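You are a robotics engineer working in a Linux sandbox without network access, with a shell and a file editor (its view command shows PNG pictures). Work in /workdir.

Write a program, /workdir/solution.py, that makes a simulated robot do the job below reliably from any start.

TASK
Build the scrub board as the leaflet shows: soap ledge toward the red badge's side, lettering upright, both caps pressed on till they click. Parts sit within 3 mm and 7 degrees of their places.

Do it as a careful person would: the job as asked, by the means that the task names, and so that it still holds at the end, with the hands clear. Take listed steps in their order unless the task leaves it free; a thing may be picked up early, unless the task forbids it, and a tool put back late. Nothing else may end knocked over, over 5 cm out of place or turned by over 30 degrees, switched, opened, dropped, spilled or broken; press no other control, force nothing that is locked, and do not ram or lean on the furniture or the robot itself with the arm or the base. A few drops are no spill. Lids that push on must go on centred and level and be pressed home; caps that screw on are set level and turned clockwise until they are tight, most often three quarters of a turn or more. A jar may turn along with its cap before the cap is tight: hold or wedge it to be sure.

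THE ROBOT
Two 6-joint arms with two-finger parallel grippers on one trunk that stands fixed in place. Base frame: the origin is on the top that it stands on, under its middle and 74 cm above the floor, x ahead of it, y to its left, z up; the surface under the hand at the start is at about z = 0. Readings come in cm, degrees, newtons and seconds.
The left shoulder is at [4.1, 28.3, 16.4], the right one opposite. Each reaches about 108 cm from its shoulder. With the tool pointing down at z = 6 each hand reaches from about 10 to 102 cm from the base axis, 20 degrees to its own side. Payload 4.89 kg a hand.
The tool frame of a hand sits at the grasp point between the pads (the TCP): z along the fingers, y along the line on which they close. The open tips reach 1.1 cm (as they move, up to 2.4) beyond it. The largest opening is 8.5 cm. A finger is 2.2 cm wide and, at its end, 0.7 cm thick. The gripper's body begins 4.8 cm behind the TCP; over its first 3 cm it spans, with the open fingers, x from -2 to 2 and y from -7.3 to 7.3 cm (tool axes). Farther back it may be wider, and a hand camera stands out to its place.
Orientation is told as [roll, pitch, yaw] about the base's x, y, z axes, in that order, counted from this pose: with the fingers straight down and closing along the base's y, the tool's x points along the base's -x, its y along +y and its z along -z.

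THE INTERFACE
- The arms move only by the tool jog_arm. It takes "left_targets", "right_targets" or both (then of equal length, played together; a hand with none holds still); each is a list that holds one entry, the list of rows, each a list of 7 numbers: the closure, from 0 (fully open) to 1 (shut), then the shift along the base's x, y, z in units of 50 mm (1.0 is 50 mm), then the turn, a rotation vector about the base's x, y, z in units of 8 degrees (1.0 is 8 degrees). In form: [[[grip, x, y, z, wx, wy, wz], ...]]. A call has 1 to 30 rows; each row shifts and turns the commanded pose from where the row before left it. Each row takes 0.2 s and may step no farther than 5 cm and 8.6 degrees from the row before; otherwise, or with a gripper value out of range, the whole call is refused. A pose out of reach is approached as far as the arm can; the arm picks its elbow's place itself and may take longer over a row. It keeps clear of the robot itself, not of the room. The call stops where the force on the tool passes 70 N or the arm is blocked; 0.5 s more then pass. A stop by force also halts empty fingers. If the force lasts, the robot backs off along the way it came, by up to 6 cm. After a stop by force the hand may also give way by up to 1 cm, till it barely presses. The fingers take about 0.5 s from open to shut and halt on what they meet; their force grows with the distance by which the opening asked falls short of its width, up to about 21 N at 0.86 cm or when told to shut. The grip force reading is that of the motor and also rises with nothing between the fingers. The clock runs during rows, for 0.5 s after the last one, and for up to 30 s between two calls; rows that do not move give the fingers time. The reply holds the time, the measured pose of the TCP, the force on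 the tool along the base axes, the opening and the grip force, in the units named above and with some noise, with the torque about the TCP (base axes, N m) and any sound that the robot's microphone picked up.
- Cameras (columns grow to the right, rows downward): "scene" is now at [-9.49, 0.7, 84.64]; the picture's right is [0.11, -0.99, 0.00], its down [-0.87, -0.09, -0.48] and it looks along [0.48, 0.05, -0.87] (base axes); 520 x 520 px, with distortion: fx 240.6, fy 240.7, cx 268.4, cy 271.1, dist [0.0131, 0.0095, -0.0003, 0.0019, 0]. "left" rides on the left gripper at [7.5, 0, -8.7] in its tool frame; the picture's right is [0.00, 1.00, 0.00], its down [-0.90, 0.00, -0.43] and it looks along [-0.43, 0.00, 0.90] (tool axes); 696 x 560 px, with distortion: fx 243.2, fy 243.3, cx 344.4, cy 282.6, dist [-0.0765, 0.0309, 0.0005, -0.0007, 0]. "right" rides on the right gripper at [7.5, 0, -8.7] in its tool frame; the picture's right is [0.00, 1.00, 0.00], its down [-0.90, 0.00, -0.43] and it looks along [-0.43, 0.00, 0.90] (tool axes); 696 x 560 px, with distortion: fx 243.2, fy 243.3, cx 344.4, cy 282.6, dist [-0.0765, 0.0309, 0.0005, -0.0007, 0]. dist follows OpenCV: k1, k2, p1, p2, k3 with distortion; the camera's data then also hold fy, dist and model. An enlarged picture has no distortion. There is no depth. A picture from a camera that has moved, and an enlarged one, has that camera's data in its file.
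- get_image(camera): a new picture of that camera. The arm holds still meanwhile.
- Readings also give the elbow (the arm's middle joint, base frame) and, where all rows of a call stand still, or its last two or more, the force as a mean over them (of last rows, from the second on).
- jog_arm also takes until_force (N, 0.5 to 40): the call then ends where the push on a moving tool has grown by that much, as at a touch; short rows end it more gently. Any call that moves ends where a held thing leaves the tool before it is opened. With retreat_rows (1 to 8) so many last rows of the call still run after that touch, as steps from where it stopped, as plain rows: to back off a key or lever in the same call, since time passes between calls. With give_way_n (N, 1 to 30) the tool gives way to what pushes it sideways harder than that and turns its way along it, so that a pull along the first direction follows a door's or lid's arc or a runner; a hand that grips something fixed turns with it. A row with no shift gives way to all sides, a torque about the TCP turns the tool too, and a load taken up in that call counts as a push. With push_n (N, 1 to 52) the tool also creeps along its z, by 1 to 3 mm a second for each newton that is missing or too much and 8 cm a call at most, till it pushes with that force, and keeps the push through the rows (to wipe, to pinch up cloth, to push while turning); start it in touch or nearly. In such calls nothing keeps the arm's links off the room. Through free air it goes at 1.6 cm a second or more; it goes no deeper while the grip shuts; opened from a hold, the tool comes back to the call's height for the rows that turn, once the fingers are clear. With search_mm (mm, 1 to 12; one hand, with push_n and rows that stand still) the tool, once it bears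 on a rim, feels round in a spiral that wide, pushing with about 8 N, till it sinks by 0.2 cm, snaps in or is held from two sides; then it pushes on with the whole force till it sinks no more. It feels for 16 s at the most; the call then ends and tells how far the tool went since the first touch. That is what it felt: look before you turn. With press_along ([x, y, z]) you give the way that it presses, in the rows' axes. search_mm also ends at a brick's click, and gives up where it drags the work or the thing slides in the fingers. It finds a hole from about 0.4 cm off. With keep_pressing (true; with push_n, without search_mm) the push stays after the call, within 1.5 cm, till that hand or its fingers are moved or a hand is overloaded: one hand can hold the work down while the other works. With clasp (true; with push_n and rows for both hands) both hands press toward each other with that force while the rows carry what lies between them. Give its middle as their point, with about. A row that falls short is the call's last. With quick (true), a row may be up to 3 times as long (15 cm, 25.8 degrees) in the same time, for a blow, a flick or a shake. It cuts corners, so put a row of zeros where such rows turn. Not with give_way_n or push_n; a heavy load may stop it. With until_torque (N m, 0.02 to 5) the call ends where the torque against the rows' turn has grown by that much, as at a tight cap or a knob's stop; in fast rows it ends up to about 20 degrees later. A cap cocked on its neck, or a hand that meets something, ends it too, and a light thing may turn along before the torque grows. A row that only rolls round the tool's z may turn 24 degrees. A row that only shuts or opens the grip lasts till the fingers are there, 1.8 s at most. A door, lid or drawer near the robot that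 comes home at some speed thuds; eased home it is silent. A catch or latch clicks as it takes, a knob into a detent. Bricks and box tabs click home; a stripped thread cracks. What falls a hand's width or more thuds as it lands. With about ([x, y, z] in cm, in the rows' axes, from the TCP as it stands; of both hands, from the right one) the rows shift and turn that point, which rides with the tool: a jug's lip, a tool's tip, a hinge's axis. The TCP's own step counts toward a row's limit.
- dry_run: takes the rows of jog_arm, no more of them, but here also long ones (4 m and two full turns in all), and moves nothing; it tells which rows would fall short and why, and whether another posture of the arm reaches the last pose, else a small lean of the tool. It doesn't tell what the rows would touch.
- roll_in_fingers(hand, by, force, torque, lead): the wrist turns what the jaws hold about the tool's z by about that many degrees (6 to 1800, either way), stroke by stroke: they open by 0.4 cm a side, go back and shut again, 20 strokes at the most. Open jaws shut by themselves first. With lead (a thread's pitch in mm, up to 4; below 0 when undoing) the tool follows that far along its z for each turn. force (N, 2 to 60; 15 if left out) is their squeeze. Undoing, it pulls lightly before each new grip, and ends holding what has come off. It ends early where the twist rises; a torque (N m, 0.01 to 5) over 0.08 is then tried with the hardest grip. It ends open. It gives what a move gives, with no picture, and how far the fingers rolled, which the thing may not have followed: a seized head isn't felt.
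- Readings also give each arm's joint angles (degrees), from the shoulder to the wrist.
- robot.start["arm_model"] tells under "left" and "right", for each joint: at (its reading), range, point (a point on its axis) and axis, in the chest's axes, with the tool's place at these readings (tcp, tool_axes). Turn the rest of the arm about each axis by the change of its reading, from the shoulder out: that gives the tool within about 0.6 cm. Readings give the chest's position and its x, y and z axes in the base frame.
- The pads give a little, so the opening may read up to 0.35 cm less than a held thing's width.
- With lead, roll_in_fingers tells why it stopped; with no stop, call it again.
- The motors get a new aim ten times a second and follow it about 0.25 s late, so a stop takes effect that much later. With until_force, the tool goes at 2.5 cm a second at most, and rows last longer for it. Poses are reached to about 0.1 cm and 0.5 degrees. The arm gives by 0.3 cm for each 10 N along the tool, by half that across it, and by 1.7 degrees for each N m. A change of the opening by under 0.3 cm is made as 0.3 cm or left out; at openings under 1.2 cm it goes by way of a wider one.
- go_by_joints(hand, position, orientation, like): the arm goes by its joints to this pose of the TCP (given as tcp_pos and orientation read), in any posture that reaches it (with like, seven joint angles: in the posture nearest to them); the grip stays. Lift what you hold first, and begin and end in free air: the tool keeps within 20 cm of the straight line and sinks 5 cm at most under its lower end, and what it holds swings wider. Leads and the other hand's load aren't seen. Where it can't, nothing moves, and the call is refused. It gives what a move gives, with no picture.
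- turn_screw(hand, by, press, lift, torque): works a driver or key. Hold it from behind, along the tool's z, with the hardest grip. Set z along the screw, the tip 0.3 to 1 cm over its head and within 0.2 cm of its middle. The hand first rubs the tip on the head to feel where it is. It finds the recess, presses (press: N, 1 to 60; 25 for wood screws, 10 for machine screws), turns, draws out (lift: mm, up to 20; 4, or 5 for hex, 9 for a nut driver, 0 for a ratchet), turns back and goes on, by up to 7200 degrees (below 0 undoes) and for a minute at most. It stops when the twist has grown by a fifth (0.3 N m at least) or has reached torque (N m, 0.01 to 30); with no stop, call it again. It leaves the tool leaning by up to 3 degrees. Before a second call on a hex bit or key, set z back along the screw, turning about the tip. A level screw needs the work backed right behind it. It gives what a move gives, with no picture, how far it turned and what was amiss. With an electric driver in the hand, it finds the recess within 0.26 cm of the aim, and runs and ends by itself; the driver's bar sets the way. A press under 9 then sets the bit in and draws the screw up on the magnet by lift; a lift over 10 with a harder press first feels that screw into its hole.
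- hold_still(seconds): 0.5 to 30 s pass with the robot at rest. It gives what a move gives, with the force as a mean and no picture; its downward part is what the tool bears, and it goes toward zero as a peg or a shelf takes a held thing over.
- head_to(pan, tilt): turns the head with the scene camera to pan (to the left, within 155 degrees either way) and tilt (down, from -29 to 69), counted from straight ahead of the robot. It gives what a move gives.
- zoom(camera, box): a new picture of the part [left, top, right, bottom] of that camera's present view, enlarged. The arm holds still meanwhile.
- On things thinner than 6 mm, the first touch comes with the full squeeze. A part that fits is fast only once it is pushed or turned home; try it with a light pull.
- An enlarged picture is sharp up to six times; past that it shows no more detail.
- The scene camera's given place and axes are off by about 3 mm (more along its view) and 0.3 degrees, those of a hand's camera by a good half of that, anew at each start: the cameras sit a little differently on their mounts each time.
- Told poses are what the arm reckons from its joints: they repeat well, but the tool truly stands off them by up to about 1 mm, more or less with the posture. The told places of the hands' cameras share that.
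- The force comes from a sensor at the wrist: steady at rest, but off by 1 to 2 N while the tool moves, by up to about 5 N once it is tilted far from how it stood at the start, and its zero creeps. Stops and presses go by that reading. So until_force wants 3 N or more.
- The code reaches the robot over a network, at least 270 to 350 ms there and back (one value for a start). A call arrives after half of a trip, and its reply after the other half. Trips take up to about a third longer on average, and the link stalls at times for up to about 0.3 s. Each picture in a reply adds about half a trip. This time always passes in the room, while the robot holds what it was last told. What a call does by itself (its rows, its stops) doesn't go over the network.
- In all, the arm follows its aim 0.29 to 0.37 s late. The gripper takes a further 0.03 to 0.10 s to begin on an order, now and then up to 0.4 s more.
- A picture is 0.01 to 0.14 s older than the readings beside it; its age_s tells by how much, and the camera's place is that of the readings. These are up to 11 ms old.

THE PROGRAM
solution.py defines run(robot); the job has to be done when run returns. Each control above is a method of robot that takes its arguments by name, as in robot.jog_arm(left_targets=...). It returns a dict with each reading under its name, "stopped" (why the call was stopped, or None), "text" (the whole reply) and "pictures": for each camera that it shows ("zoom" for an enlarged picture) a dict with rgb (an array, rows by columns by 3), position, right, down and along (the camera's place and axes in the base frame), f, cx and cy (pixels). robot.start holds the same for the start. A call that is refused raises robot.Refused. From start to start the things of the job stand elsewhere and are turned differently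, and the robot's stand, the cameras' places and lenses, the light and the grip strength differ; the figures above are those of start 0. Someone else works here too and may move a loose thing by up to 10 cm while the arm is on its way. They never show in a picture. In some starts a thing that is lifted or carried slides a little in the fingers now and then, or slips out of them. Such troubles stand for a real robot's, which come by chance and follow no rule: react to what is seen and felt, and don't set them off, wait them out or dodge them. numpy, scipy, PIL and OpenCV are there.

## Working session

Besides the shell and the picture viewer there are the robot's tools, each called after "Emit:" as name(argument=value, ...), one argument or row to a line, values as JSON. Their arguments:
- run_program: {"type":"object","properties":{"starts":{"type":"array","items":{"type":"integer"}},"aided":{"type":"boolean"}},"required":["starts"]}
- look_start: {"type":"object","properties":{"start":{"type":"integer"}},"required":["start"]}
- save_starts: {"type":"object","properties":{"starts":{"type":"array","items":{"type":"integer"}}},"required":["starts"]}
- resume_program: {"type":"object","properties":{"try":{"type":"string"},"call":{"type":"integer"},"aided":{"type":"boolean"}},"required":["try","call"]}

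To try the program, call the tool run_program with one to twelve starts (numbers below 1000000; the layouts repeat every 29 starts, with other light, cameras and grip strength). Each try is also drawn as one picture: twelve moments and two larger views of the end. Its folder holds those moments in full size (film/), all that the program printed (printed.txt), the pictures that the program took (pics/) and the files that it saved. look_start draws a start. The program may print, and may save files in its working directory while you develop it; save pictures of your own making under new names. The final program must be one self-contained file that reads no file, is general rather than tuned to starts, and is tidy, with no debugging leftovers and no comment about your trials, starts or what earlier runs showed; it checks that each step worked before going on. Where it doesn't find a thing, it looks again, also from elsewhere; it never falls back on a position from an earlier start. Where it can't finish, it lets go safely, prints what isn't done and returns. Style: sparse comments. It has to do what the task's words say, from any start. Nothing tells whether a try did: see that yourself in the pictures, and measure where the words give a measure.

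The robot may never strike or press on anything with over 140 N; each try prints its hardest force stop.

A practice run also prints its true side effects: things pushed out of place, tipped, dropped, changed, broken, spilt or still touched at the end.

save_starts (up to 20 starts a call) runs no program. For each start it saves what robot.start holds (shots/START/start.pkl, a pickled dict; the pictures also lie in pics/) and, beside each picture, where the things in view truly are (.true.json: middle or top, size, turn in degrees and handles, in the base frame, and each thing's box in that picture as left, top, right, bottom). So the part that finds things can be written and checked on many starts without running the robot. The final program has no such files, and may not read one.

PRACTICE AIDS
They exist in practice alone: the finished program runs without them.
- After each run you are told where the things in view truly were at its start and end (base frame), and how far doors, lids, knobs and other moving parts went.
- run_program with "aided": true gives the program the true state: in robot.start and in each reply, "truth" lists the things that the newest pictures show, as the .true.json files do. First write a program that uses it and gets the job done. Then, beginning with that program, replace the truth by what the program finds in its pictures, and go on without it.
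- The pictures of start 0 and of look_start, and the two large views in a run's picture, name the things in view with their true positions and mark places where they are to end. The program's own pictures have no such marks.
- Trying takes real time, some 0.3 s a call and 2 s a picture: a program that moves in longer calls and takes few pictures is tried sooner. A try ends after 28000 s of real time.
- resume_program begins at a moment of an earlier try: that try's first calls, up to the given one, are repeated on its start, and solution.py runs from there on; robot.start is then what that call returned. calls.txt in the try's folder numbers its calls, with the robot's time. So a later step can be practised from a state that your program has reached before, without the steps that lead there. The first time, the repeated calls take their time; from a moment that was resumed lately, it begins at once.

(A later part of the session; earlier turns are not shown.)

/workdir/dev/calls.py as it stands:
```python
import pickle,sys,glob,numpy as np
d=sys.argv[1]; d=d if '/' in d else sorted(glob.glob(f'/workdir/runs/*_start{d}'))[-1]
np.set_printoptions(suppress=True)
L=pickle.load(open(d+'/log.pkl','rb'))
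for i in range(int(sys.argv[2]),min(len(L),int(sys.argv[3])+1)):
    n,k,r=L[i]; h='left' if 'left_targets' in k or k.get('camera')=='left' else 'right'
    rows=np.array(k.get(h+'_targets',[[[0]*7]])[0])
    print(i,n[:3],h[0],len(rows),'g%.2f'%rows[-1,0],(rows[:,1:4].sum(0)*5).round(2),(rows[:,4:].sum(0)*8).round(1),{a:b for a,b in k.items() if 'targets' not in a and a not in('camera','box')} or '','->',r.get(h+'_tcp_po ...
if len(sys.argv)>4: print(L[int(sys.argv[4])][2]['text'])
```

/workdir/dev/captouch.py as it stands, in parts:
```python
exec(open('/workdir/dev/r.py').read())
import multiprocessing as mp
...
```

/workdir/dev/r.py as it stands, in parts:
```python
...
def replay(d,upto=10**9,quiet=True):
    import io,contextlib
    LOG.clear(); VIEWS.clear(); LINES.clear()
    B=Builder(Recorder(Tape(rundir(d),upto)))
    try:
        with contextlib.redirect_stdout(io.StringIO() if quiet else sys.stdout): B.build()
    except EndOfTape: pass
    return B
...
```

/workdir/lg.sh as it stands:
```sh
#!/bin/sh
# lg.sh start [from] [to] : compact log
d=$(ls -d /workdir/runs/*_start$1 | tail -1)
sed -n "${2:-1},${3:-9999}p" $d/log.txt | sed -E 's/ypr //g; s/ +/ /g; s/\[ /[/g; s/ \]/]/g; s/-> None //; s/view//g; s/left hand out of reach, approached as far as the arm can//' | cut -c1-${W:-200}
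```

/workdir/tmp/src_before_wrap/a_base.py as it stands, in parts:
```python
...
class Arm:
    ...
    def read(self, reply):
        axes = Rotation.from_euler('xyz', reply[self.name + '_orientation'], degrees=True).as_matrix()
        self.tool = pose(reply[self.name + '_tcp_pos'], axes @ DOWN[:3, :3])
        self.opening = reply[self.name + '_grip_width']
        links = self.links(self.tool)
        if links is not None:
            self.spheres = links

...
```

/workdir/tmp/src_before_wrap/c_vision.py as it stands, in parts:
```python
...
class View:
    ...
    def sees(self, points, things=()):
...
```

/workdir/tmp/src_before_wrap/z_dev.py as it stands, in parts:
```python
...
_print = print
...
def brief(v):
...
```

Emit:
run_program(
  starts=[1000,1001,1002,1003,1004,1005,1006,1007,1008,1009,1010,1011],
)

```text
start 1000: the program ran to its end; ended at 1072 s after 439 calls; force stops 0; side effects: none; picture: runs/028_start1000/film.png
truly, at the start (base frame, cm): scrub board frame middle [50.9, 15.8, 13.6], turned -176.0 degrees; zinc slat middle [16.6, 28.9, 1.0], turned -65.0 degrees; zinc slat middle [32.9, -9.1, 1.9], turned -89.0 degrees; zinc slat middle [37.8, 42.7, 1.9], turned 92.0 degrees; zinc slat middle [27.3, -9.1, 1.9], turned -89.0 degrees; wooden slat middle [31.9, 37.1, 1.9], turned -110.0 degrees; wooden slat middle [38.5, -9.0, 1.9], turned -89.0 degrees; wooden slat middle [43.3, 39.1, 1.9], turned -102.0 degrees; soap ledge middle [46.4, -8.9, 1.9], turned -89.0 degrees; head panel middle [48.4, 35.6, 3.1], turned -89.0 degrees; crown rail middle [16.1, 8.9, 0.7], turned 64.0 degrees; dowel cap middle [34.7, 15.2, 2.0], turned -176.0 degrees; dowel cap middle [43.5, 27.6, 2.0], turned 101.0 degrees; folded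 orange t-shirt middle [35.1, 74.0, 3.1], turned -89.0 degrees; black peg middle [60.7, 69.0, 0.8], turned -82.0 degrees; folded orange t-shirt middle [36.1, 74.4, 1.0], turned -91.0 degrees
truly, at the end (base frame, cm): scrub board frame middle [50.9, 15.8, 13.6], turned -176.0 degrees; zinc slat middle [50.9, 15.8, 11.1], turned 4.0 degrees; zinc slat middle [50.5, 15.8, 5.1], turned -176.0 degrees; zinc slat middle [50.7, 15.8, 9.1], turned -176.0 degrees; zinc slat middle [50.6, 15.7, 7.1], turned -176.0 degrees; wooden slat middle [51.0, 15.7, 13.1], turned -176.0 degrees; wooden slat middle [51.0, 15.8, 15.1], turned -176.0 degrees; wooden slat middle [51.1, 15.8, 17.0], turned -176.0 degrees; soap ledge middle [51.1, 17.0, 19.0], turned -176.0 degrees; head panel middle [51.4, 15.8, 21.6], turned -176.0 degrees; crown rail middle [51.5, 15.8, 24.8], turned -176.0 degrees; dowel cap middle [42.5, 15.1, 27.0], turned -173.0 degrees; dowel cap middle [60.7, 16.4, 26.2], turned 75.0 degrees; folded orange t-shirt middle [35.1, 74.0, 3.1], turned -89.0 degrees; folded orange t-shirt middle [36.1, 74.4, 1.0], turned -91.0 degrees; scrap tray middle [60.0, 30.5, 70.4], turned -90.0 degrees
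Step 4: the zinc is no longer where it was.
The scrub board is built.
cpu 170 MB 565

start 1001: the program ran to its end; ended at 927 s after 378 calls; force stops 0; side effects: none; picture: runs/028_start1001/film.png
truly, at the start (base frame, cm): scrub board frame middle [47.7, 5.7, 13.6], turned -163.0 degrees; zinc slat middle [16.9, 28.9, 1.0], turned 118.0 degrees; zinc slat middle [31.9, -19.2, 1.9], turned -90.0 degrees; zinc slat middle [37.1, 25.2, 1.9], turned -90.0 degrees; zinc slat middle [26.3, -19.2, 1.9], turned -90.0 degrees; wooden slat middle [31.2, 27.8, 1.9], turned 84.0 degrees; wooden slat middle [37.5, -19.2, 1.9], turned -90.0 degrees; wooden slat middle [42.5, 25.2, 1.9], turned -90.0 degrees; soap ledge middle [45.4, -19.2, 1.9], turned -90.0 degrees; head panel middle [48.1, 25.2, 3.1], turned -90.0 degrees; crown rail middle [17.6, -6.6, 0.7], turned 75.0 degrees; dowel cap middle [31.5, 6.0, 2.0], turned -90.0 degrees; dowel cap middle [30.1, -3.3, 2.0], turned -180.0 degrees; scrap tray middle [60.0, 20.5, 70.4], turned -90.0 degrees; filter board middle [60.0, -2.0, 68.5], turned -90.0 degrees; scrubber parts board middle [37.1, 3.0, 0.9], turned -90.0 degrees
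truly, at the end (base frame, cm): scrub board frame middle [47.7, 5.7, 13.6], turned -163.0 degrees; zinc slat middle [47.6, 5.6, 11.1], turned -163.0 degrees; zinc slat middle [47.4, 5.6, 7.1], turned -163.0 degrees; zinc slat middle [47.3, 5.6, 5.1], turned 17.0 degrees; zinc slat middle [47.5, 5.7, 9.1], turned -163.0 degrees; wooden slat middle [47.7, 5.7, 15.1], turned 17.0 degrees; wooden slat middle [47.7, 5.7, 13.1], turned -163.0 degrees; wooden slat middle [47.8, 5.8, 17.0], turned 17.0 degrees; soap ledge middle [47.6, 6.9, 19.0], turned -163.0 degrees; head panel middle [48.1, 5.8, 21.6], turned 17.0 degrees; crown rail middle [48.2, 5.8, 24.8], turned 17.0 degrees; dowel cap middle [39.6, 3.2, 27.0], turned -104.0 degrees; dowel cap middle [57.0, 8.6, 26.2], turned -178.0 degrees; folded orange t-shirt middle [35.1, 64.0, 3.1], turned -89.0 degrees; scrub board leaflet middle [63.4, -30.2, 13.3], turned -94.0 degrees
The scrub board is built.
cpu 131 MB 386

start 1002: the program ran to its end; ended at 1273 s after 537 calls; force stops 0; side effects: none; picture: runs/028_start1002/film.png
truly, at the start (base frame, cm): scrub board frame middle [37.5, 2.9, 14.0], turned -90.0 degrees; zinc slat middle [17.2, 18.7, 1.0], turned 85.0 degrees; zinc slat middle [32.4, -19.3, 1.9], turned -90.0 degrees; zinc slat middle [37.2, 28.8, 1.9], turned 106.0 degrees; zinc slat middle [26.8, -19.3, 1.9], turned -90.0 degrees; wooden slat middle [31.9, 25.1, 1.9], turned -90.0 degrees; wooden slat middle [38.0, -19.3, 1.9], turned -90.0 degrees; wooden slat middle [42.7, 25.2, 1.9], turned -90.0 degrees; soap ledge middle [45.9, -19.2, 1.9], turned -90.0 degrees; head panel middle [53.6, 27.7, 1.2], turned -128.0 degrees; crown rail middle [15.7, -2.5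, 0.7], turned 104.0 degrees; dowel cap middle [50.7, -0.8, 2.0], turned -64.0 degrees; dowel cap middle [31.9, -0.1, 2.0], turned -90.0 degrees; filter board middle [60.0, -2.0, 68.5], turned -90.0 degrees; black peg middle [60.7, 59.0, 0.8], turned -82.0 degrees; teal peg middle [60.7, 65.5, 0.8], turned -96.0 degrees
truly, at the end (base frame, cm): scrub board frame middle [37.5, 2.9, 14.0], turned -90.0 degrees; zinc slat middle [37.5, 3.0, 7.5], turned 90.0 degrees; zinc slat middle [37.4, 3.0, 9.5], turned -90.0 degrees; zinc slat middle [37.5, 2.9, 5.5], turned 90.0 degrees; zinc slat middle [37.4, 3.0, 11.5], turned -90.0 degrees; wooden slat middle [37.5, 2.9, 15.5], turned -90.0 degrees; wooden slat middle [37.4, 3.0, 13.5], turned -89.0 degrees; wooden slat middle [37.4, 2.9, 17.5], turned -90.0 degrees; soap ledge middle [36.3, 2.9, 19.4], turned -90.0 degrees; head panel middle [37.4, 2.9, 22.1], turned -90.0 degrees; crown rail middle [37.5, 2.9, 25.2], turned -90.0 degrees; dowel cap middle [37.5, -6.2, 27.0], turned -65.0 degrees; dowel cap middle [37.4, 12.1, 27.0], turned -55.0 degrees; folded orange t-shirt middle [35.1, 64.0, 3.1], turned -89.0 degrees; folded orange t-shirt middle [36.1, 64.4, 1.0], turned -91.0 degrees; scrub board leaflet middle [64.2, -30.0, 13.3], turned -90.0 degrees
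Step 2: the zinc slipped out.
Step 2: the zinc slipped out.
Step 5: the grip on the wood failed.
The scrub board is built.
cpu 173 MB 571

start 1003: the program ran to its end; ended at 975 s after 406 calls; force stops 0; side effects: none; picture: runs/028_start1003/film.png
truly, at the start (base frame, cm): scrub board frame middle [37.1, 3.0, 14.0], turned -90.0 degrees; zinc slat middle [25.3, 32.5, 1.9], turned 89.0 degrees; zinc slat middle [31.9, -19.2, 1.9], turned -90.0 degrees; zinc slat middle [37.2, 31.0, 1.9], turned 104.0 degrees; zinc slat middle [26.3, -19.2, 1.9], turned -90.0 degrees; wooden slat middle [31.2, 30.7, 1.9], turned -79.0 degrees; wooden slat middle [37.5, -19.2, 1.9], turned -90.0 degrees; wooden slat middle [42.5, 25.2, 1.9], turned -90.0 degrees; soap ledge middle [45.4, -19.2, 1.9], turned -90.0 degrees; head panel middle [48.1, 25.2, 3.1], turned -90.0 degrees; crown rail middle [24.6, 2.2, 1.6], turned -89.0 degrees; dowel cap middle [48.9, 1.6, 2.0], turned 49.0 degrees; dowel cap middle [31.5, 0.0, 2.0], turned -90.0 degrees; filter board middle [60.0, -2.0, 68.5], turned -90.0 degrees; black peg middle [60.7, 59.0, 0.8], turned -82.0 degrees; filter head middle [60.0, -2.0, 77.2], turned -90.0 degrees
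truly, at the end (base frame, cm): scrub board frame middle [37.1, 3.0, 14.0], turned -90.0 degrees; zinc slat middle [37.1, 3.0, 11.5], turned 90.0 degrees; zinc slat middle [37.1, 2.9, 7.5], turned -90.0 degrees; zinc slat middle [37.1, 3.0, 5.5], turned 90.0 degrees; zinc slat middle [37.1, 3.1, 9.5], turned -90.0 degrees; wooden slat middle [37.1, 3.0, 13.5], turned -90.0 degrees; wooden slat middle [37.1, 2.9, 17.5], turned -90.0 degrees; wooden slat middle [37.1, 2.9, 15.5], turned -90.0 degrees; soap ledge middle [36.0, 3.0, 19.4], turned -90.0 degrees; head panel middle [37.1, 3.0, 22.1], turned -90.0 degrees; crown rail middle [37.1, 3.0, 25.2], turned -90.0 degrees; dowel cap middle [37.1, -6.2, 27.0], turned 49.0 degrees; dowel cap middle [37.1, 12.1, 27.0], turned -93.0 degrees; folded orange t-shirt middle [35.1, 64.0, 3.1], turned -89.0 degrees; folded orange t-shirt middle [36.1, 64.4, 1.0], turned -91.0 degrees; scrub board leaflet middle [63.0, -26.6, 13.3], turned -88.0 degrees
Step 1: the badge is not in sight.
The scrub board is built.
cpu 155 MB 560

start 1004: the program ran to its end; ended at 1000 s after 400 calls; force stops 0; side effects: none; picture: runs/028_start1004/film.png
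truly, at the start (base frame, cm): scrub board frame middle [32.1, 8.0, 14.0], turned -90.0 degrees; zinc slat middle [21.3, 30.2, 1.9], turned -90.0 degrees; zinc slat middle [26.9, -14.2, 1.9], turned -90.0 degrees; zinc slat middle [32.1, 30.2, 1.9], turned -90.0 degrees; zinc slat middle [21.3, -14.2, 1.9], turned -90.0 degrees; wooden slat middle [27.2, 37.3, 1.9], turned 78.0 degrees; wooden slat middle [32.5, -14.2, 1.9], turned -90.0 degrees; wooden slat middle [47.2, 13.7, 1.0], turned 87.0 degrees; soap ledge middle [40.4, -14.2, 1.9], turned -90.0 degrees; head panel middle [43.1, 30.2, 3.1], turned -90.0 degrees; crown rail middle [19.5, 6.0, 1.6], turned -100.0 degrees; dowel cap middle [26.5, 11.0, 2.0], turned -90.0 degrees; dowel cap middle [26.5, 5.0, 2.0], turned -90.0 degrees; scrub board leaflet middle [59.9, -26.6, 13.3], turned -90.0 degrees; scrap tray middle [55.0, 25.5, 70.4], turned -90.0 degrees; filter board middle [55.0, 3.0, 68.5], turned -90.0 degrees
truly, at the end (base frame, cm): scrub board frame middle [32.2, 8.0, 14.0], turned -90.0 degrees; zinc slat middle [32.1, 8.0, 11.5], turned -89.0 degrees; zinc slat middle [32.2, 8.1, 7.5], turned -90.0 degrees; zinc slat middle [32.1, 8.0, 9.5], turned 90.0 degrees; zinc slat middle [32.2, 8.0, 5.5], turned -90.0 degrees; wooden slat middle [32.2, 8.1, 17.5], turned 90.0 degrees; wooden slat middle [32.1, 7.9, 13.5], turned -90.0 degrees; wooden slat middle [32.2, 8.0, 15.5], turned 91.0 degrees; soap ledge middle [31.0, 8.0, 19.4], turned -90.0 degrees; head panel middle [32.2, 7.9, 22.1], turned 90.0 degrees; crown rail middle [32.2, 8.0, 25.2], turned -90.0 degrees; dowel cap middle [32.2, -1.1, 27.0], turned -91.0 degrees; dowel cap middle [32.1, 17.2, 27.0], turned -90.0 degrees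; scrub board leaflet middle [59.9, -26.6, 13.3], turned -90.0 degrees; folded orange t-shirt middle [30.1, 69.0, 3.1], turned -89.0 degrees; folded orange t-shirt middle [31.1, 69.4, 1.0], turned -91.0 degrees
The scrub board is built.
cpu 157 MB 382

start 1005: the program ran to its end; ended at 1160 s after 500 calls; force stops 0; side effects: none; picture: runs/028_start1005/film.png
truly, at the start (base frame, cm): scrub board frame middle [37.1, 3.0, 14.0], turned -90.0 degrees; zinc slat middle [19.0, 21.7, 1.6], turned 9.0 degrees; zinc slat middle [31.9, -19.2, 1.9], turned -90.0 degrees; zinc slat middle [37.1, 25.2, 1.9], turned -90.0 degrees; zinc slat middle [26.3, -19.2, 1.9], turned -90.0 degrees; wooden slat middle [31.7, 25.2, 1.9], turned -90.0 degrees; wooden slat middle [37.5, -19.2, 1.9], turned -90.0 degrees; wooden slat middle [40.0, 30.0, 1.9], turned 92.0 degrees; soap ledge middle [45.4, -19.2, 1.9], turned -90.0 degrees; head panel middle [52.0, 20.0, 2.9], turned 46.0 degrees; crown rail middle [22.4, 1.3, 1.4], turned 81.0 degrees; dowel cap middle [50.2, -0.6, 2.0], turned 85.0 degrees; dowel cap middle [31.5, 0.0, 2.0], turned -90.0 degrees; filter board middle [60.0, -2.0, 68.5], turned -90.0 degrees; black peg middle [60.7, 59.0, 0.8], turned -82.0 degrees; scrub board leaflet middle [62.2, -27.1, 13.3], turned -90.0 degrees
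truly, at the end (base frame, cm): scrub board frame middle [37.1, 3.0, 14.0], turned -90.0 degrees; zinc slat middle [37.1, 3.0, 9.5], turned -90.0 degrees; zinc slat middle [37.1, 3.0, 7.5], turned -90.0 degrees; zinc slat middle [37.1, 2.9, 11.5], turned -90.0 degrees; zinc slat middle [37.1, 3.0, 5.5], turned -90.0 degrees; wooden slat middle [37.1, 3.0, 13.5], turned -90.0 degrees; wooden slat middle [37.1, 2.9, 15.5], turned -90.0 degrees; wooden slat middle [37.1, 3.0, 17.5], turned -90.0 degrees; soap ledge middle [36.0, 3.0, 19.4], turned -90.0 degrees; head panel middle [37.0, 2.9, 22.1], turned -90.0 degrees; crown rail middle [37.1, 3.0, 25.2], turned 90.0 degrees; dowel cap middle [37.1, 12.1, 27.0], turned 116.0 degrees; dowel cap middle [37.1, -6.2, 27.0], turned -90.0 degrees; folded orange t-shirt middle [35.1, 64.0, 3.1], turned -89.0 degrees; folded orange t-shirt middle [36.1, 64.4, 1.0], turned -91.0 degrees; scrub board leaflet middle [62.2, -27.1, 13.3], turned -90.0 degrees
Step 8: the ledge slipped out.
Step 10: the rail is no longer where it was.
Step 10: the rail slipped out.
The scrub board is built.
cpu 159 MB 606

start 1006: the program ran to its end; ended at 1252 s after 499 calls; force stops 0; side effects: none; picture: runs/028_start1006/film.png
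truly, at the start (base frame, cm): scrub board frame middle [25.5, 2.3, 14.0], turned -88.0 degrees; zinc slat middle [9.5, 26.5, 1.7], turned 39.0 degrees; zinc slat middle [21.0, -20.0, 1.9], turned -88.0 degrees; zinc slat middle [24.7, 34.0, 1.9], turned 93.0 degrees; zinc slat middle [15.4, -20.2, 1.9], turned -88.0 degrees; wooden slat middle [19.4, 24.3, 1.9], turned -88.0 degrees; wooden slat middle [26.6, -19.9, 1.9], turned -88.0 degrees; wooden slat middle [30.2, 24.7, 1.9], turned -88.0 degrees; soap ledge middle [34.5, -19.6, 1.9], turned -88.0 degrees; head panel middle [42.6, 17.9, 0.6], turned -99.0 degrees; crown rail middle [14.5, 2.0, 1.6], turned -88.0 degrees; dowel cap middle [42.6, -14.8, 1.2], turned -148.0 degrees; dowel cap middle [36.5, 3.3, 2.0], turned -90.0 degrees; scrub board leaflet middle [53.8, -28.4, 13.3], turned -88.0 degrees; black peg middle [50.7, 59.0, 0.8], turned -82.0 degrees; filter board middle [50.0, -2.0, 68.5], turned -90.0 degrees
truly, at the end (base frame, cm): scrub board frame middle [25.5, 2.3, 14.0], turned -88.0 degrees; zinc slat middle [25.5, 2.4, 11.5], turned 92.0 degrees; zinc slat middle [25.5, 2.4, 5.5], turned -88.0 degrees; zinc slat middle [25.5, 2.3, 9.5], turned -88.0 degrees; zinc slat middle [25.5, 2.4, 7.5], turned -88.0 degrees; wooden slat middle [25.5, 2.3, 17.5], turned -88.0 degrees; wooden slat middle [25.5, 2.4, 13.5], turned -88.0 degrees; wooden slat middle [25.5, 2.3, 15.5], turned -88.0 degrees; soap ledge middle [24.3, 2.3, 19.4], turned -88.0 degrees; head panel middle [25.5, 2.4, 22.1], turned 92.0 degrees; crown rail middle [25.6, 2.3, 25.2], turned 92.0 degrees; dowel cap middle [25.8, -6.8, 27.0], turned -155.0 degrees; dowel cap middle [25.2, 11.5, 27.0], turned -89.0 degrees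; scrub board leaflet middle [53.8, -28.4, 13.3], turned -88.0 degrees; black peg middle [50.7, 59.0, 0.8], turned -82.0 degrees; folded orange t-shirt middle [25.1, 64.0, 3.1], turned -89.0 degrees
Step 3: the zinc is no longer where it was.
The scrub board is built.
cpu 182 MB 575

start 1007: the program ran to its end; ended at 1065 s after 424 calls; force stops 0; side effects: none; picture: runs/028_start1007/film.png
truly, at the start (base frame, cm): scrub board frame middle [26.3, 3.6, 14.0], turned -88.0 degrees; zinc slat middle [4.3, 21.7, 1.0], turned -113.0 degrees; zinc slat middle [22.1, -18.8, 1.9], turned -88.0 degrees; zinc slat middle [25.4, 25.8, 1.9], turned -88.0 degrees; zinc slat middle [16.5, -19.0, 1.9], turned -88.0 degrees; wooden slat middle [19.7, 29.6, 1.9], turned 111.0 degrees; wooden slat middle [27.7, -18.6, 1.9], turned -88.0 degrees; wooden slat middle [30.8, 26.0, 1.9], turned -88.0 degrees; soap ledge middle [35.6, -18.2, 1.9], turned -88.0 degrees; head panel middle [41.6, 26.8, 1.5], turned -52.0 degrees; crown rail middle [12.4, 1.1, 1.5], turned -89.0 degrees; dowel cap middle [20.6, 6.4, 2.0], turned -88.0 degrees; dowel cap middle [39.0, 4.6, 2.0], turned -147.0 degrees; scrub board leaflet middle [54.0, -24.9, 13.3], turned -90.0 degrees; filter board middle [50.0, -2.0, 68.5], turned -90.0 degrees; scrubber parts board middle [26.3, 3.6, 0.9], turned -88.0 degrees
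truly, at the end (base frame, cm): scrub board frame middle [26.3, 3.6, 14.0], turned -88.0 degrees; zinc slat middle [26.3, 3.6, 9.5], turned -87.0 degrees; zinc slat middle [26.3, 3.6, 5.5], turned -87.0 degrees; zinc slat middle [26.3, 3.6, 11.5], turned 93.0 degrees; zinc slat middle [26.3, 3.6, 7.5], turned -88.0 degrees; wooden slat middle [26.3, 3.7, 17.5], turned 92.0 degrees; wooden slat middle [26.3, 3.6, 13.5], turned -87.0 degrees; wooden slat middle [26.3, 3.5, 15.5], turned -88.0 degrees; soap ledge middle [25.2, 3.6, 19.4], turned -88.0 degrees; head panel middle [26.3, 3.6, 22.1], turned 93.0 degrees; crown rail middle [26.4, 3.5, 25.2], turned 92.0 degrees; dowel cap middle [26.7, -5.6, 27.0], turned -130.0 degrees; dowel cap middle [26.0, 12.7, 27.1], turned -144.0 degrees; scrub board leaflet middle [54.0, -24.9, 13.3], turned -90.0 degrees; black peg middle [50.7, 59.0, 0.8], turned -82.0 degrees; folded orange t-shirt middle [25.1, 64.0, 3.1], turned -89.0 degrees
The scrub board is built.
cpu 185 MB 388

start 1008: the program ran to its end; ended at 888 s after 376 calls; force stops 0; side effects: none; picture: runs/028_start1008/film.png
truly, at the start (base frame, cm): scrub board frame middle [32.1, 8.0, 14.0], turned -90.0 degrees; zinc slat middle [10.3, 22.3, 1.0], turned 150.0 degrees; zinc slat middle [26.9, -14.2, 1.9], turned -90.0 degrees; zinc slat middle [32.1, 30.2, 1.9], turned -90.0 degrees; zinc slat middle [21.3, -14.2, 1.9], turned -90.0 degrees; wooden slat middle [26.7, 30.2, 1.9], turned -90.0 degrees; wooden slat middle [32.5, -14.2, 1.9], turned -90.0 degrees; wooden slat middle [38.1, 27.9, 1.9], turned -104.0 degrees; soap ledge middle [40.4, -14.2, 1.9], turned -90.0 degrees; head panel middle [43.1, 30.2, 3.1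], turned -90.0 degrees; crown rail middle [21.1, 8.0, 1.6], turned -90.0 degrees; dowel cap middle [43.3, 14.6, 2.0], turned -92.0 degrees; dowel cap middle [43.9, -3.2, 2.0], turned 42.0 degrees; scrub board leaflet middle [57.2, -18.9, 13.3], turned -89.0 degrees; scrubber parts board middle [32.1, 8.0, 0.9], turned -90.0 degrees
truly, at the end (base frame, cm): scrub board frame middle [32.1, 8.0, 14.0], turned -90.0 degrees; zinc slat middle [32.1, 8.0, 11.5], turned 90.0 degrees; zinc slat middle [32.1, 8.1, 7.5], turned -90.0 degrees; zinc slat middle [32.1, 8.0, 9.5], turned 90.0 degrees; zinc slat middle [32.1, 8.0, 5.5], turned -90.0 degrees; wooden slat middle [32.1, 8.0, 15.5], turned -90.0 degrees; wooden slat middle [32.1, 8.0, 13.5], turned -90.0 degrees; soap ledge middle [31.0, 8.1, 19.4], turned -90.0 degrees; head panel middle [32.1, 8.0, 22.1], turned 90.0 degrees; crown rail middle [32.1, 8.0, 25.2], turned -90.0 degrees; dowel cap middle [32.1, -1.2, 27.0], turned -108.0 degrees; dowel cap middle [32.1, 17.1, 27.0], turned 72.0 degrees; folded orange t-shirt middle [30.1, 69.0, 3.1], turned -89.0 degrees; scrub board leaflet middle [57.2, -18.9, 13.3], turned -89.0 degrees; folded orange t-shirt middle [31.1, 69.4, 1.0], turned -91.0 degrees
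The scrub board is built.
cpu 121 MB 384

start 1009: the program ran to its end; ended at 1260 s after 537 calls; force stops 0; side effects: none; picture: runs/028_start1009/film.png
truly, at the start (base frame, cm): scrub board frame middle [32.1, 8.0, 14.0], turned -90.0 degrees; zinc slat middle [17.9, 23.5, 1.8], turned -117.0 degrees; zinc slat middle [26.9, -14.2, 1.9], turned -90.0 degrees; zinc slat middle [32.1, 30.2, 1.9], turned -90.0 degrees; zinc slat middle [21.3, -14.2, 1.9], turned -90.0 degrees; wooden slat middle [26.7, 30.2, 1.9], turned -90.0 degrees; wooden slat middle [32.5, -14.2, 1.9], turned -90.0 degrees; wooden slat middle [38.6, 33.6, 1.9], turned -76.0 degrees; soap ledge middle [40.4, -14.2, 1.9], turned -90.0 degrees; head panel middle [45.5, 32.9, 3.1], turned 95.0 degrees; crown rail middle [13.0, -5.5, 0.7], turned -68.0 degrees; dowel cap middle [16.3, 10.2, 1.1], turned -105.0 degrees; dowel cap middle [42.0, 6.8, 2.0], turned -178.0 degrees; scrubber parts board middle [32.1, 8.0, 0.9], turned -90.0 degrees; scrub board leaflet middle [59.5, -25.1, 13.3], turned -91.0 degrees; filter board middle [55.0, 3.0, 68.5], turned -90.0 degrees
truly, at the end (base frame, cm): scrub board frame middle [32.6, 7.6, 14.0], turned -93.0 degrees; zinc slat middle [32.6, 7.7, 9.5], turned -93.0 degrees; zinc slat middle [32.6, 7.6, 5.5], turned -93.0 degrees; zinc slat middle [32.6, 7.6, 11.5], turned -93.0 degrees; zinc slat middle [32.6, 7.6, 7.5], turned -93.0 degrees; wooden slat middle [32.6, 7.6, 17.5], turned -93.0 degrees; wooden slat middle [32.5, 7.7, 15.5], turned -93.0 degrees; wooden slat middle [32.6, 7.5, 13.5], turned -93.0 degrees; soap ledge middle [31.4, 7.7, 19.4], turned -93.0 degrees; head panel middle [32.5, 7.5, 22.1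], turned -93.0 degrees; crown rail middle [32.6, 7.5, 25.2], turned -93.0 degrees; dowel cap middle [33.1, 16.7, 27.0], turned 149.0 degrees; dowel cap middle [32.1, -1.5, 27.0], turned 178.0 degrees; scrub board leaflet middle [59.5, -25.1, 13.3], turned -91.0 degrees; folded orange t-shirt middle [30.1, 69.0, 3.1], turned -89.0 degrees; folded orange t-shirt middle [31.1, 69.4, 1.0], turned -91.0 degrees
Step 2: the zinc slipped out.
Step 3: the grip on the zinc failed.
The scrub board is built.
cpu 167 MB 571

start 1010: the program ran to its end; ended at 1015 s after 453 calls; force stops 0; side effects: none; picture: runs/028_start1010/film.png
truly, at the start (base frame, cm): scrub board frame middle [32.1, 8.0, 14.0], turned -90.0 degrees; zinc slat middle [15.6, 27.4, 1.7], turned 14.0 degrees; zinc slat middle [26.9, -14.2, 1.9], turned -90.0 degrees; zinc slat middle [32.1, 30.2, 1.9], turned -90.0 degrees; zinc slat middle [21.3, -14.2, 1.9], turned -90.0 degrees; wooden slat middle [17.6, 20.5, 1.8], turned -179.0 degrees; wooden slat middle [32.5, -14.2, 1.9], turned -90.0 degrees; wooden slat middle [42.6, 31.6, 1.9], turned 129.0 degrees; soap ledge middle [40.4, -14.2, 1.9], turned -90.0 degrees; head panel middle [46.5, 16.1, 3.0], turned -140.0 degrees; crown rail middle [11.8, -5.2, 0.7], turned -107.0 degrees; dowel cap middle [17.1, 11.6, 1.1], turned -98.0 degrees; dowel cap middle [45.2, -10.3, 2.0], turned -112.0 degrees; scrub board leaflet middle [59.3, -21.4, 13.3], turned -88.0 degrees; filter board middle [55.0, 3.0, 68.5], turned -90.0 degrees; scrubber parts board middle [32.1, 8.0, 0.9], turned -90.0 degrees
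truly, at the end (base frame, cm): scrub board frame middle [32.1, 8.0, 14.0], turned -90.0 degrees; zinc slat middle [32.1, 8.0, 11.5], turned -90.0 degrees; zinc slat middle [32.1, 8.1, 7.5], turned -90.0 degrees; zinc slat middle [32.1, 8.0, 9.5], turned 90.0 degrees; zinc slat middle [32.1, 7.9, 5.5], turned -90.0 degrees; wooden slat middle [32.1, 8.0, 17.5], turned 90.0 degrees; wooden slat middle [32.0, 8.0, 13.5], turned -90.0 degrees; wooden slat middle [32.1, 7.9, 15.5], turned 90.0 degrees; soap ledge middle [31.0, 8.0, 19.4], turned -90.0 degrees; head panel middle [32.1, 7.9, 22.1], turned 90.0 degrees; crown rail middle [32.1, 8.1, 25.2], turned -90.0 degrees; dowel cap middle [32.1, -1.2, 27.0], turned 152.0 degrees; dowel cap middle [32.1, 17.1, 27.0], turned -82.0 degrees; folded orange t-shirt middle [30.1, 69.0, 3.1], turned -89.0 degrees; scrub board leaflet middle [59.3, -21.4, 13.3], turned -88.0 degrees; folded orange t-shirt middle [31.1, 69.4, 1.0], turned -91.0 degrees
Step 10: the grip on the rail failed.
The scrub board is built.
cpu 112 MB 507

start 1011: the program ran to its end; ended at 1265 s after 499 calls; force stops 0; side effects: none; picture: runs/028_start1011/film.png
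truly, at the start (base frame, cm): scrub board frame middle [46.8, 5.1, 13.6], turned 2.0 degrees; zinc slat middle [19.8, 29.5, 1.0], turned -90.0 degrees; zinc slat middle [31.9, -19.2, 1.9], turned -90.0 degrees; zinc slat middle [28.8, 34.7, 1.9], turned -91.0 degrees; zinc slat middle [26.3, -19.2, 1.9], turned -90.0 degrees; wooden slat middle [31.7, 25.2, 1.9], turned -90.0 degrees; wooden slat middle [37.5, -19.2, 1.9], turned -90.0 degrees; wooden slat middle [42.5, 25.2, 1.9], turned -90.0 degrees; soap ledge middle [45.4, -19.2, 1.9], turned -90.0 degrees; head panel middle [53.6, 22.6, 0.6], turned 84.0 degrees; crown rail middle [15.7, -3.8, 0.7], turned 67.0 degrees; dowel cap middle [31.5, 6.0, 2.0], turned -90.0 degrees; dowel cap middle [31.5, 0.0, 2.0], turned -90.0 degrees; filter board middle [60.0, -2.0, 68.5], turned -90.0 degrees; scrap tray middle [60.0, 20.5, 70.4], turned -90.0 degrees; scrubber parts board middle [37.1, 3.0, 0.9], turned -90.0 degrees
truly, at the end (base frame, cm): scrub board frame middle [46.8, 5.1, 13.6], turned 2.0 degrees; zinc slat middle [46.7, 5.1, 9.1], turned 3.0 degrees; zinc slat middle [46.5, 5.1, 5.1], turned -178.0 degrees; zinc slat middle [46.8, 5.1, 11.1], turned 2.0 degrees; zinc slat middle [46.5, 5.2, 7.1], turned 2.0 degrees; wooden slat middle [47.0, 5.1, 17.0], turned 2.0 degrees; wooden slat middle [46.9, 5.1, 15.1], turned 2.0 degrees; wooden slat middle [46.9, 5.1, 13.1], turned 2.0 degrees; soap ledge middle [47.2, 4.0, 19.0], turned 2.0 degrees; head panel middle [47.3, 5.2, 21.6], turned -178.0 degrees; crown rail middle [47.5, 5.2, 24.8], turned 2.0 degrees; dowel cap middle [38.4, 4.8, 27.0], turned -90.0 degrees; dowel cap middle [56.6, 5.6, 26.2], turned -102.0 degrees; folded orange t-shirt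 middle [35.1, 64.0, 3.1], turned -89.0 degrees; scrub board leaflet middle [63.1, -33.5, 13.3], turned -90.0 degrees
Step 6: the wood is not seen well in the hand.
Step 6: the wood slipped out.
Step 7: the wood slipped out.
The scrub board is built.
cpu 187 MB 592
```

```bash
cd /workdir; python3 dev/faces.py 028; grep -n -B6 "badge is not" runs/028_start1003/log.txt | cut -c1-220 | head -20; cat ev.sh
```

```text
1:Step 1: the badge is not in sight.
#!/bin/sh
# ev.sh start [before] [after]: log lines round each setback
d=$(ls -d /workdir/runs/*_start$1 | tail -1)
grep -v -E "^      |lookout" $d/log.txt | grep -B${2:-4} -A${3:-0} -E "^(Step|At the end|Trace)" | sed -E 's/ +/ /g; s/\[ /[/g; s/ \]/]/g; s/-> None //; s/view//g; s/stopped in //; s/\| \[\] //; s/([0-9])\.0([ |)])/\1\2/g; s/-0([ |)])/0\1/g; s/; the commanded.*//' | cut -c1-${W:-170}
```

View /workdir/tmp/a.png

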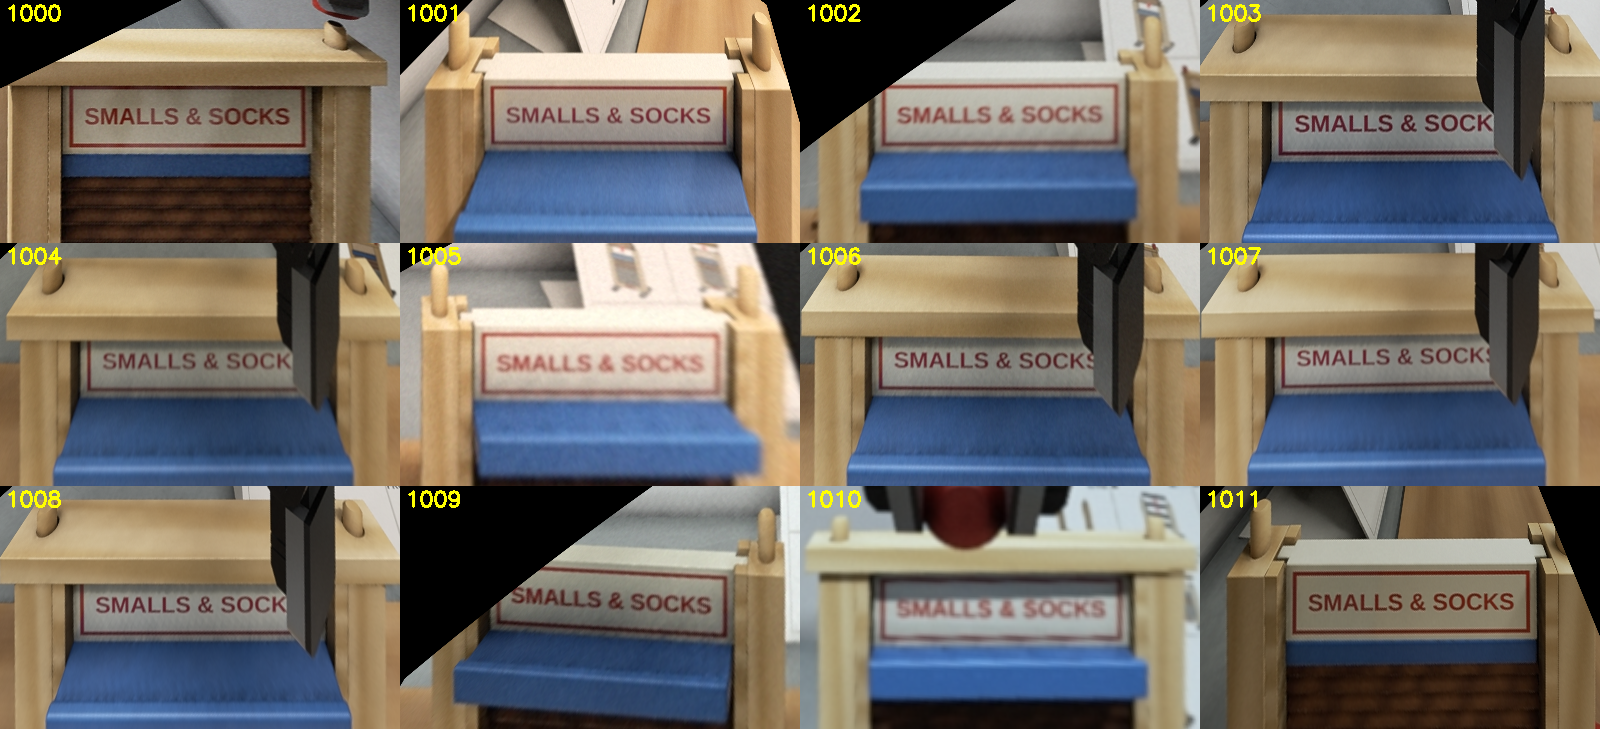

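```bash
cd /workdir; ./ev.sh 1009 5 8 | head -50; python3 - <<'E'
exec(open('/workdir/dev/r.py').read())
_cs=colour_share
def colour_share(c,p,v,o=()):
    r=_cs(c,p,v,o)
    if c=='cap' and len(p)==57: _print('badge',brief(v),r,v[0].sees(p,o).mean())
    return r
_ad=adjust
def adjust(things,*a,**k):
    _ad(things,*a,**k)
    if k.get('arms'): _print('adj',brief(things),[x.camera_fix.round(2) for x in k['arms']])
B=replay('1003',upto=90)
E
```

```text
 #81 t=202 row 8 (right hand): force | z 3.48 F [0.1, -0.5, 0.0]
 #89 inspect [zinc 0.00 (32.05 -32.00 1.57|-0.2 0 -0.3)] -> [zinc 0.71 (32.15 -31.93 0.76|-0.1 0 -0.1), [32, 33]] 
 #94 take [right, zinc 0.71 (32.15 -31.93 0.76|-0.1 0 -0.1), G[(2.30 0.00 1.95|180 0 180) w1.3 c0.0], 3.30, [32, 33]] open 1.27 last 0.72
 #96 hold [35] zinc 0.71 (2.31 -0.05 1.92|-180 0.5 -180) F 0.76 (32.16 8.08 0.83|-89.9 0 0.1)
 #96 t=233 row 4 (right hand): the held thing left the tool | ['heard: thud'] | z 33.48 F [0.6, -1.0, -0.1]
Step 2: the zinc slipped out.
 #136 inspect [panel 0.80 (45.43 32.74 3.18|95.2 -0.1 0.4)] -> [panel 0.74 (45.54 32.79 3.04|95.1 0 -0.1), [52, 53]] 
 #136 survey [] 
 #141 inspect [zinc 0.73 (34.15 -29.12 0.83|16.2 0.1 0.3)] -> [zinc 0.67 (34.20 -29.13 0.75|16.4 0 0), [54, 55]] 
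 #146 take [right, zinc 0.67 (34.20 -29.13 0.75|16.4 0 0), G[(2.30 0.00 1.95|180 0 180) w1.3 c0.0], 3.30, [54, 55]] open 1.27 last 0.67
 #148 hold [57] zinc 0.67 (2.31 -0.01 1.86|-179.9 0.3 -179.8) F 0.76 (32.02 7.90 0.97|-90.1 0 0.1)
 #150 hold [58] zinc 0.70 (2.38 -0.03 2.02|-179.9 2.2 -179.8) F 0.75 (32.14 8.06 0.96|-89.8 0 0)
 #154 hold [59, 60] zinc 0.66 (2.32 -0.04 1.94|-179.7 1.4 -179.9) F 0.77 (32.15 8.06 0.93|-89.9 0 0.1)
 #157 hold [61, 62] zinc 0.62 (2.28 -0.04 1.86|-179.8 0.7 -179.9) F 0.77 (32.15 8.06 0.93|-89.9 0 0.1)
 #158 lower [right, (0.00 0.00 6.50|180 0 0), 7.50, 18.75] -> True 
 #163 seated? zinc 63 zinc 0.66 (32.08 8.12 7.42|-89.7 0.1 -1.9) -> True
 #168 inspect [zinc 0.70 (32.11 30.11 1.85|89.9 0 -0.1)] -> [zinc 0.64 (32.15 30.12 1.82|89.9 0 0), [64, 65]] 
 #171 t=398 row 7 (left hand): force | z 5.21 F [-1.5, 0.7, 1.7]
Step 3: the grip on the zinc failed.
 #214 inspect [panel 0.76 (45.46 32.73 3.12|95.1 0 -0.1)] -> [panel 0.60 (45.53 32.81 3.06|95.2 -0.2 0), [83, 84]] 
 #214 survey [] 
 #218 inspect [zinc 0.72 (17.87 23.35 1.73|62.9 -4.6 -9.6)] -> [zinc 0.60 (17.89 23.27 1.82|63 -4.3 -9.5), [85, 86]] 
 #223 take [left, zinc 0.60 (17.89 23.27 1.82|63 -4.3 -9.5), G[(-3.86 0.00 2.18|0 -20 180) w1.3 c3.4], 3.30, [85, 86]] open 1.32 last 0.66
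 #225 hold [88] zinc 0.67 (3.00 -0.00 3.36|-0.3 -20.2 179.9) F 0.77 (32.02 7.90 0.98|-90.1 0 0.1)
 #227 hold [89] zinc 0.71 (3.05 -0.01 3.45|-0.4 -20.1 179.9) F 0.78 (32.02 7.87 0.97|-90 0 0)
 #231 hold [90, 91] zinc 0.66 (2.96 -0.01 3.43|-0.3 -18.7 179.7) F 0.78 (32.02 7.89 0.97|-90.1 0.1 0)
 #234 hold [92, 93] zinc 0.68 (2.97 -0.00 3.42|0 -18.8 179.8) F 0.78 (32.02 7.89 0.97|-90.1 0.1 0)
```

```bash
cd /workdir; grep -E "hold" runs/028_start1009/log.txt | sed -E 's/.*#([0-9]+) hold.* ([a-z]+) [0-9.]+ \(.* F /\1 \2 /' | awk '{k=$1" "$2; x=$4; y=$5; print}' | awk 'NR%3==0' | cut -c1-60 | tr '\n' ';' | sed -E 's/ 0\.[0-9]+ \(/ (/g' ; echo; python3 - <<'E'
exec(open('/workdir/dev/r.py').read())
_cs=colour_share
def colour_share(c,p,v,o=()):
    r=_cs(c,p,v,o)
    if c=='cap' and len(p)==57: _print('badge',brief(v),r,v[0].sees(p,o).mean(),file=sys.__stdout__)
    return r
_ad=adjust
def adjust(things,*a,**k):
    _ad(things,*a,**k)
    if k.get('arms'): _print('adj',brief(things),[x.camera_fix.round(2) for x in k['arms']],file=sys.__stdout__)
B=replay('1003',upto=90)
E
```

```text
53 zinc (32.18 8.09 0.88|-89.9 0.0 0.1);75 zinc (32.14 8.08 0.86|-90.0 0.0 0.1);148 zinc (32.02 7.90 0.97|-90.1 0.0 0.1);157 zinc (32.15 8.06 0.93|-89.9 -0.0 0.1);231 zinc (32.02 7.89 0.97|-90.1 0.1 0.0);253 zinc (32.08 7.86 0.97|-90.2 0.0 0.1);277 wood (32.08 7.85 0.97|-90.2 -0.0 0.1);286 wood (32.05 7.86 0.97|-90.2 -0.0 0.1);308 wood (32.14 8.04 0.94|-89.9 -0.0 0.0);317 wood (32.13 7.93 0.91|-89.9 -0.2 0.7);328 wood (32.56 7.61 0.90|-93.0 -0.2 0.2);339 wood (32.61 7.59 0.88|-92.9 -0.2 0.0);363 wood (32.50 7.45 0.89|-93.3 -0.1 0.1);386 ledge (32.64 7.64 0.90|-92.9 -0.1 0.1);412 panel (32.62 7.64 0.86|-92.9 -0.1 0.1);422 panel (32.45 7.44 0.90|-93.2 -0.1 0.0);448 rail (32.52 7.44 0.93|-93.4 -0.2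 0.2);472 cap (32.54 7.50 0.94|-93.5 -0.1 0.2);519 cap (32.48 7.51 0.94|-93.0 -0.1 -0.1);
adj [frame 0.60 (36.81 2.83 0.87|90.0 -0.2 -0.1), board 0.59 (36.75 3.11 0.00|-90.1 -0.0 0.0)] [array([ 0.12,  0.03,  0.43, -0.35, -0.23,  0.06]), array([ 0.12,  0.34, -0.08,  0.29, -0.26,  0.42])]
badge [view12] 0.09163857996463776 1.0
badge [view13] 0.0 1.0
adj [frame 0.76 (36.96 3.04 0.97|90.0 -0.1 0.1), board 0.70 (36.94 3.10 0.00|-90.0 0.0 0.0)] [array([-0.22,  0.39,  0.4 , -0.11, -0.04,  0.1 ]), array([-0.32,  0.04, -0.01,  0.13, -0.03,  0.25])]
badge [view34] 0.6666666865348816 1.0
```

```bash
cd /workdir; grep -h study_frame runs/02[0-8]*/log.txt | sed -E 's/.*-> None frame ([0-9.]+).*/\1/' | sort | uniq -c | tr '\n' ' '; echo; ./lg.sh 1009 300 345 | cut -c1-190
```

```text
     54 0.00 
```

```bash
cd /workdir; cat lg.sh; awk -F'#' '{n=$2+0} n>=300 && n<=345' runs/028_start1009/log.txt | sed -E 's/ +/ /g' | cut -c1-190; python3 dev/calls.py 1009 309 330
```

```text
#!/bin/sh
# lg.sh start [from] [to] : compact log
d=$(ls -d /workdir/runs/*_start$1 | tail -1)
sed -n "${2:-1},${3:-9999}p" $d/log.txt | sed -E 's/ypr //g; s/ +/ /g; s/\[ /[/g; s/ \]/]/g; s/-> None //; s/view//g; s/left hand out of reach, approached as far as the arm can//' | cut -c1-${W:-200}
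 #302 take [right, wood 0.68 (32.53 -14.12 1.72|90.2 0.1 -0.1), G[(2.30 0.00 1.95|180.0 0.0 180.0) w1.3 c0.0], 3.30, [view115, view116]] -> None open 1.32 last 0.74
 #304 hold [view118] wood 0.51 (0.84 -0.02 2.80|-179.3 13.6 -179.9) F 0.00 (32.05 7.86 0.97|-90.2 -0.0 0.1)
 #306 hold [view119] wood 0.58 (0.17 -0.02 3.23|-179.7 31.8 179.8) F 0.77 (32.16 8.03 0.95|-89.9 -0.0 0.0)
 #308 hold [view120] wood 0.68 (0.59 -0.03 4.06|179.9 38.6 -179.9) F 0.77 (32.14 8.04 0.94|-89.9 -0.0 0.0)
 #310 hold [view121] wood 0.72 (0.64 -0.02 4.12|179.8 38.8 -179.9) F 0.80 (32.08 8.00 0.94|-89.8 -0.0 -0.1)
 #311 lookout [right, (32.11 11.10 29.35|-89.9 -38.9 -179.6), [0, 0, 14.50]] -> (32.38 47.56 33.50|-135.0 0.0 -180.0) 
 #314 hold [view122] wood 0.59 (0.67 -0.08 3.76|178.9 32.5 179.6) F 0.59 (32.13 7.93 0.91|-89.9 -0.2 0.7)
 #317 hold [view124] wood 0.64 (1.58 -0.08 3.57|178.1 25.2 179.4) F 0.59 (32.13 7.93 0.91|-89.9 -0.2 0.7)
 #317 lower [right, (0.00 0.00 14.50|180.0 0.0 0.0), 4.12, 10.75] -> False 
 #321 hold [view126] wood 0.65 (1.48 -0.04 3.55|179.1 24.6 179.5) F 0.76 (32.56 7.62 0.91|-93.1 -0.2 0.1)
 #322 lookout [right, (32.63 10.53 29.09|-94.2 -24.8 179.9), [0, 0, 14.50]] -> (16.05 30.52 33.50|45.0 0.0 180.0) 
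 #325 hold [view127, view128] wood 0.46 (1.62 -0.00 3.65|179.0 26.6 179.4) F 0.69 (32.56 7.61 0.90|-93.0 -0.2 0.2)
 #328 hold [view129, view130] wood 0.57 (2.24 -0.05 3.36|179.8 17.5 179.8) F 0.69 (32.56 7.61 0.90|-93.0 -0.2 0.2)
 #328 lower [right, (0.00 0.00 14.50|180.0 0.0 0.0), 3.87, 10.75] -> False 
 #332 hold [view131] wood 0.63 (2.25 -0.04 3.35|-180.0 18.4 179.8) F 0.77 (32.61 7.60 0.89|-92.8 -0.2 0.0)
 #333 lookout [right, (32.65 10.88 28.91|-92.7 -18.6 179.9), [0, 0, 14.50]] -> (16.11 30.47 33.50|45.0 0.0 180.0) 
 #336 hold [view132, view133] wood 0.63 (2.65 -0.05 3.52|-179.9 19.2 179.5) F 0.77 (32.61 7.59 0.88|-92.9 -0.2 0.0)
 #339 hold [view134, view135] wood 0.71 (2.46 -0.04 3.91|179.9 19.4 179.1) F 0.77 (32.61 7.59 0.88|-92.9 -0.2 0.0)
 #340 lower [right, (0.00 0.00 14.50|180.0 0.0 0.0), 3.09, 10.75] -> True 
 #345 seated? wood view136 wood 0.68 (32.55 7.70 15.39|-92.7 0.1 -1.5) -> True
309 get r 1 g0.00 [0 0 0] [0 0 0]  -> None None F None w None 
310 jog r 3 g1.00 [-5.03  0.05 -4.2 ] [-0.2  0.1  0.1]  -> [32.12, 11.1, 29.4] [-0.6, 39.0, 90.3] F [3.6, -1.8, 0.7] w 1.32 
311 jog l 6 g0.66 [-5.62  2.58  0.02] [-0.   0.  44.9]  -> [32.32, 47.56, 33.5] [-0.2, 0.1, 45.0] F [0.3, -0.5, -0.4] w 2.88 
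312 get r 1 g0.00 [0 0 0] [0 0 0]  -> None None F None w None 
313 zoo l 1 g0.00 [0 0 0] [0 0 0]  -> None None F None w None 
314 jog r 21 g1.00 [-0.36 -0.5  -2.28] [ 6.3 -0.7 -1.2] {'until_force': 9} -> [31.68, 10.62, 27.25] [-1.3, 32.8, 88.9] F [3.9, -0.9, 2.9] w 1.32 
315 get r 1 g0.00 [0 0 0] [0 0 0]  -> None None F None w None 
316 zoo l 1 g0.00 [0 0 0] [0 0 0]  -> None None F None w None 
317 jog r 2 g1.00 [-0.01  0.    3.4 ] [0. 0. 0.]  -> [31.64, 10.63, 30.5] [-1.0, 32.4, 88.2] F [1.3, -1.3, -0.4] w 1.32 
318 jog l 6 g0.66 [ 5.66 -2.57  0.  ] [  0.1  -0.  -45. ]  -> [38.01, 44.98, 33.49] [0.2, 0.1, 0.0] F [-0.2, 0.3, -0.4] w 2.88 
319 jog r 3 g1.00 [-4.97  0.36  3.03] [ 7.2 -0.1 -0.6]  -> [26.69, 11.0, 33.51] [-0.6, 25.1, 87.9] F [1.5, -1.4, -0.1] w 1.32 
320 get r 1 g0.00 [0 0 0] [0 0 0]  -> None None F None w None 
321 jog r 3 g1.00 [ 5.93 -0.44 -4.44] [ 0.5  0.7 -2.3]  -> [32.6, 10.52, 29.11] [0.3, 24.8, 85.5] F [-2.3, -0.1, 0.5] w 1.32 
322 jog l 24 g0.66 [-21.96 -14.47   0.  ] [  -0.2    0.1 -135. ]  -> [16.03, 30.53, 33.53] [-0.2, 0.2, -134.9] F [-0.1, -0.1, 0.1] w 2.88 
323 get r 1 g0.00 [0 0 0] [0 0 0]  -> None None F None w None 
324 zoo l 1 g0.00 [0 0 0] [0 0 0]  -> None None F None w None 
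325 jog r 18 g1.00 [ 0.08  0.25 -2.31] [-2.  -0.   0.3] {'until_force': 9} -> [32.64, 10.97, 26.93] [0.0, 26.9, 86.5] F [2.1, 3.9, 3.3] w 1.27 
326 get r 1 g0.00 [0 0 0] [0 0 0]  -> None None F None w None 
327 zoo l 1 g0.00 [0 0 0] [0 0 0]  -> None None F None w None 
328 jog r 2 g1.00 [-0.01  0.    3.4 ] [0. 0. 0.]  -> [32.65, 10.78, 30.21] [0.0, 26.6, 86.5] F [1.0, -1.1, -0.2] w 1.27 
329 jog l 27 g0.66 [21.97 14.47 -0.02] [ -0.1  -0.1 134.9]  -> [37.97, 44.96, 33.47] [-0.1, -0.4, 0.0] F [0.0, -0.2, 0.5] w 2.88 
330 jog r 3 g1.00 [ 4.92 -0.19  3.32] [ 9.  -0.5  0.7]  -> [37.63, 10.63, 33.54] [-0.3, 17.7, 86.9] F [-0.2, -0.4, -1.4] w 1.27 
```

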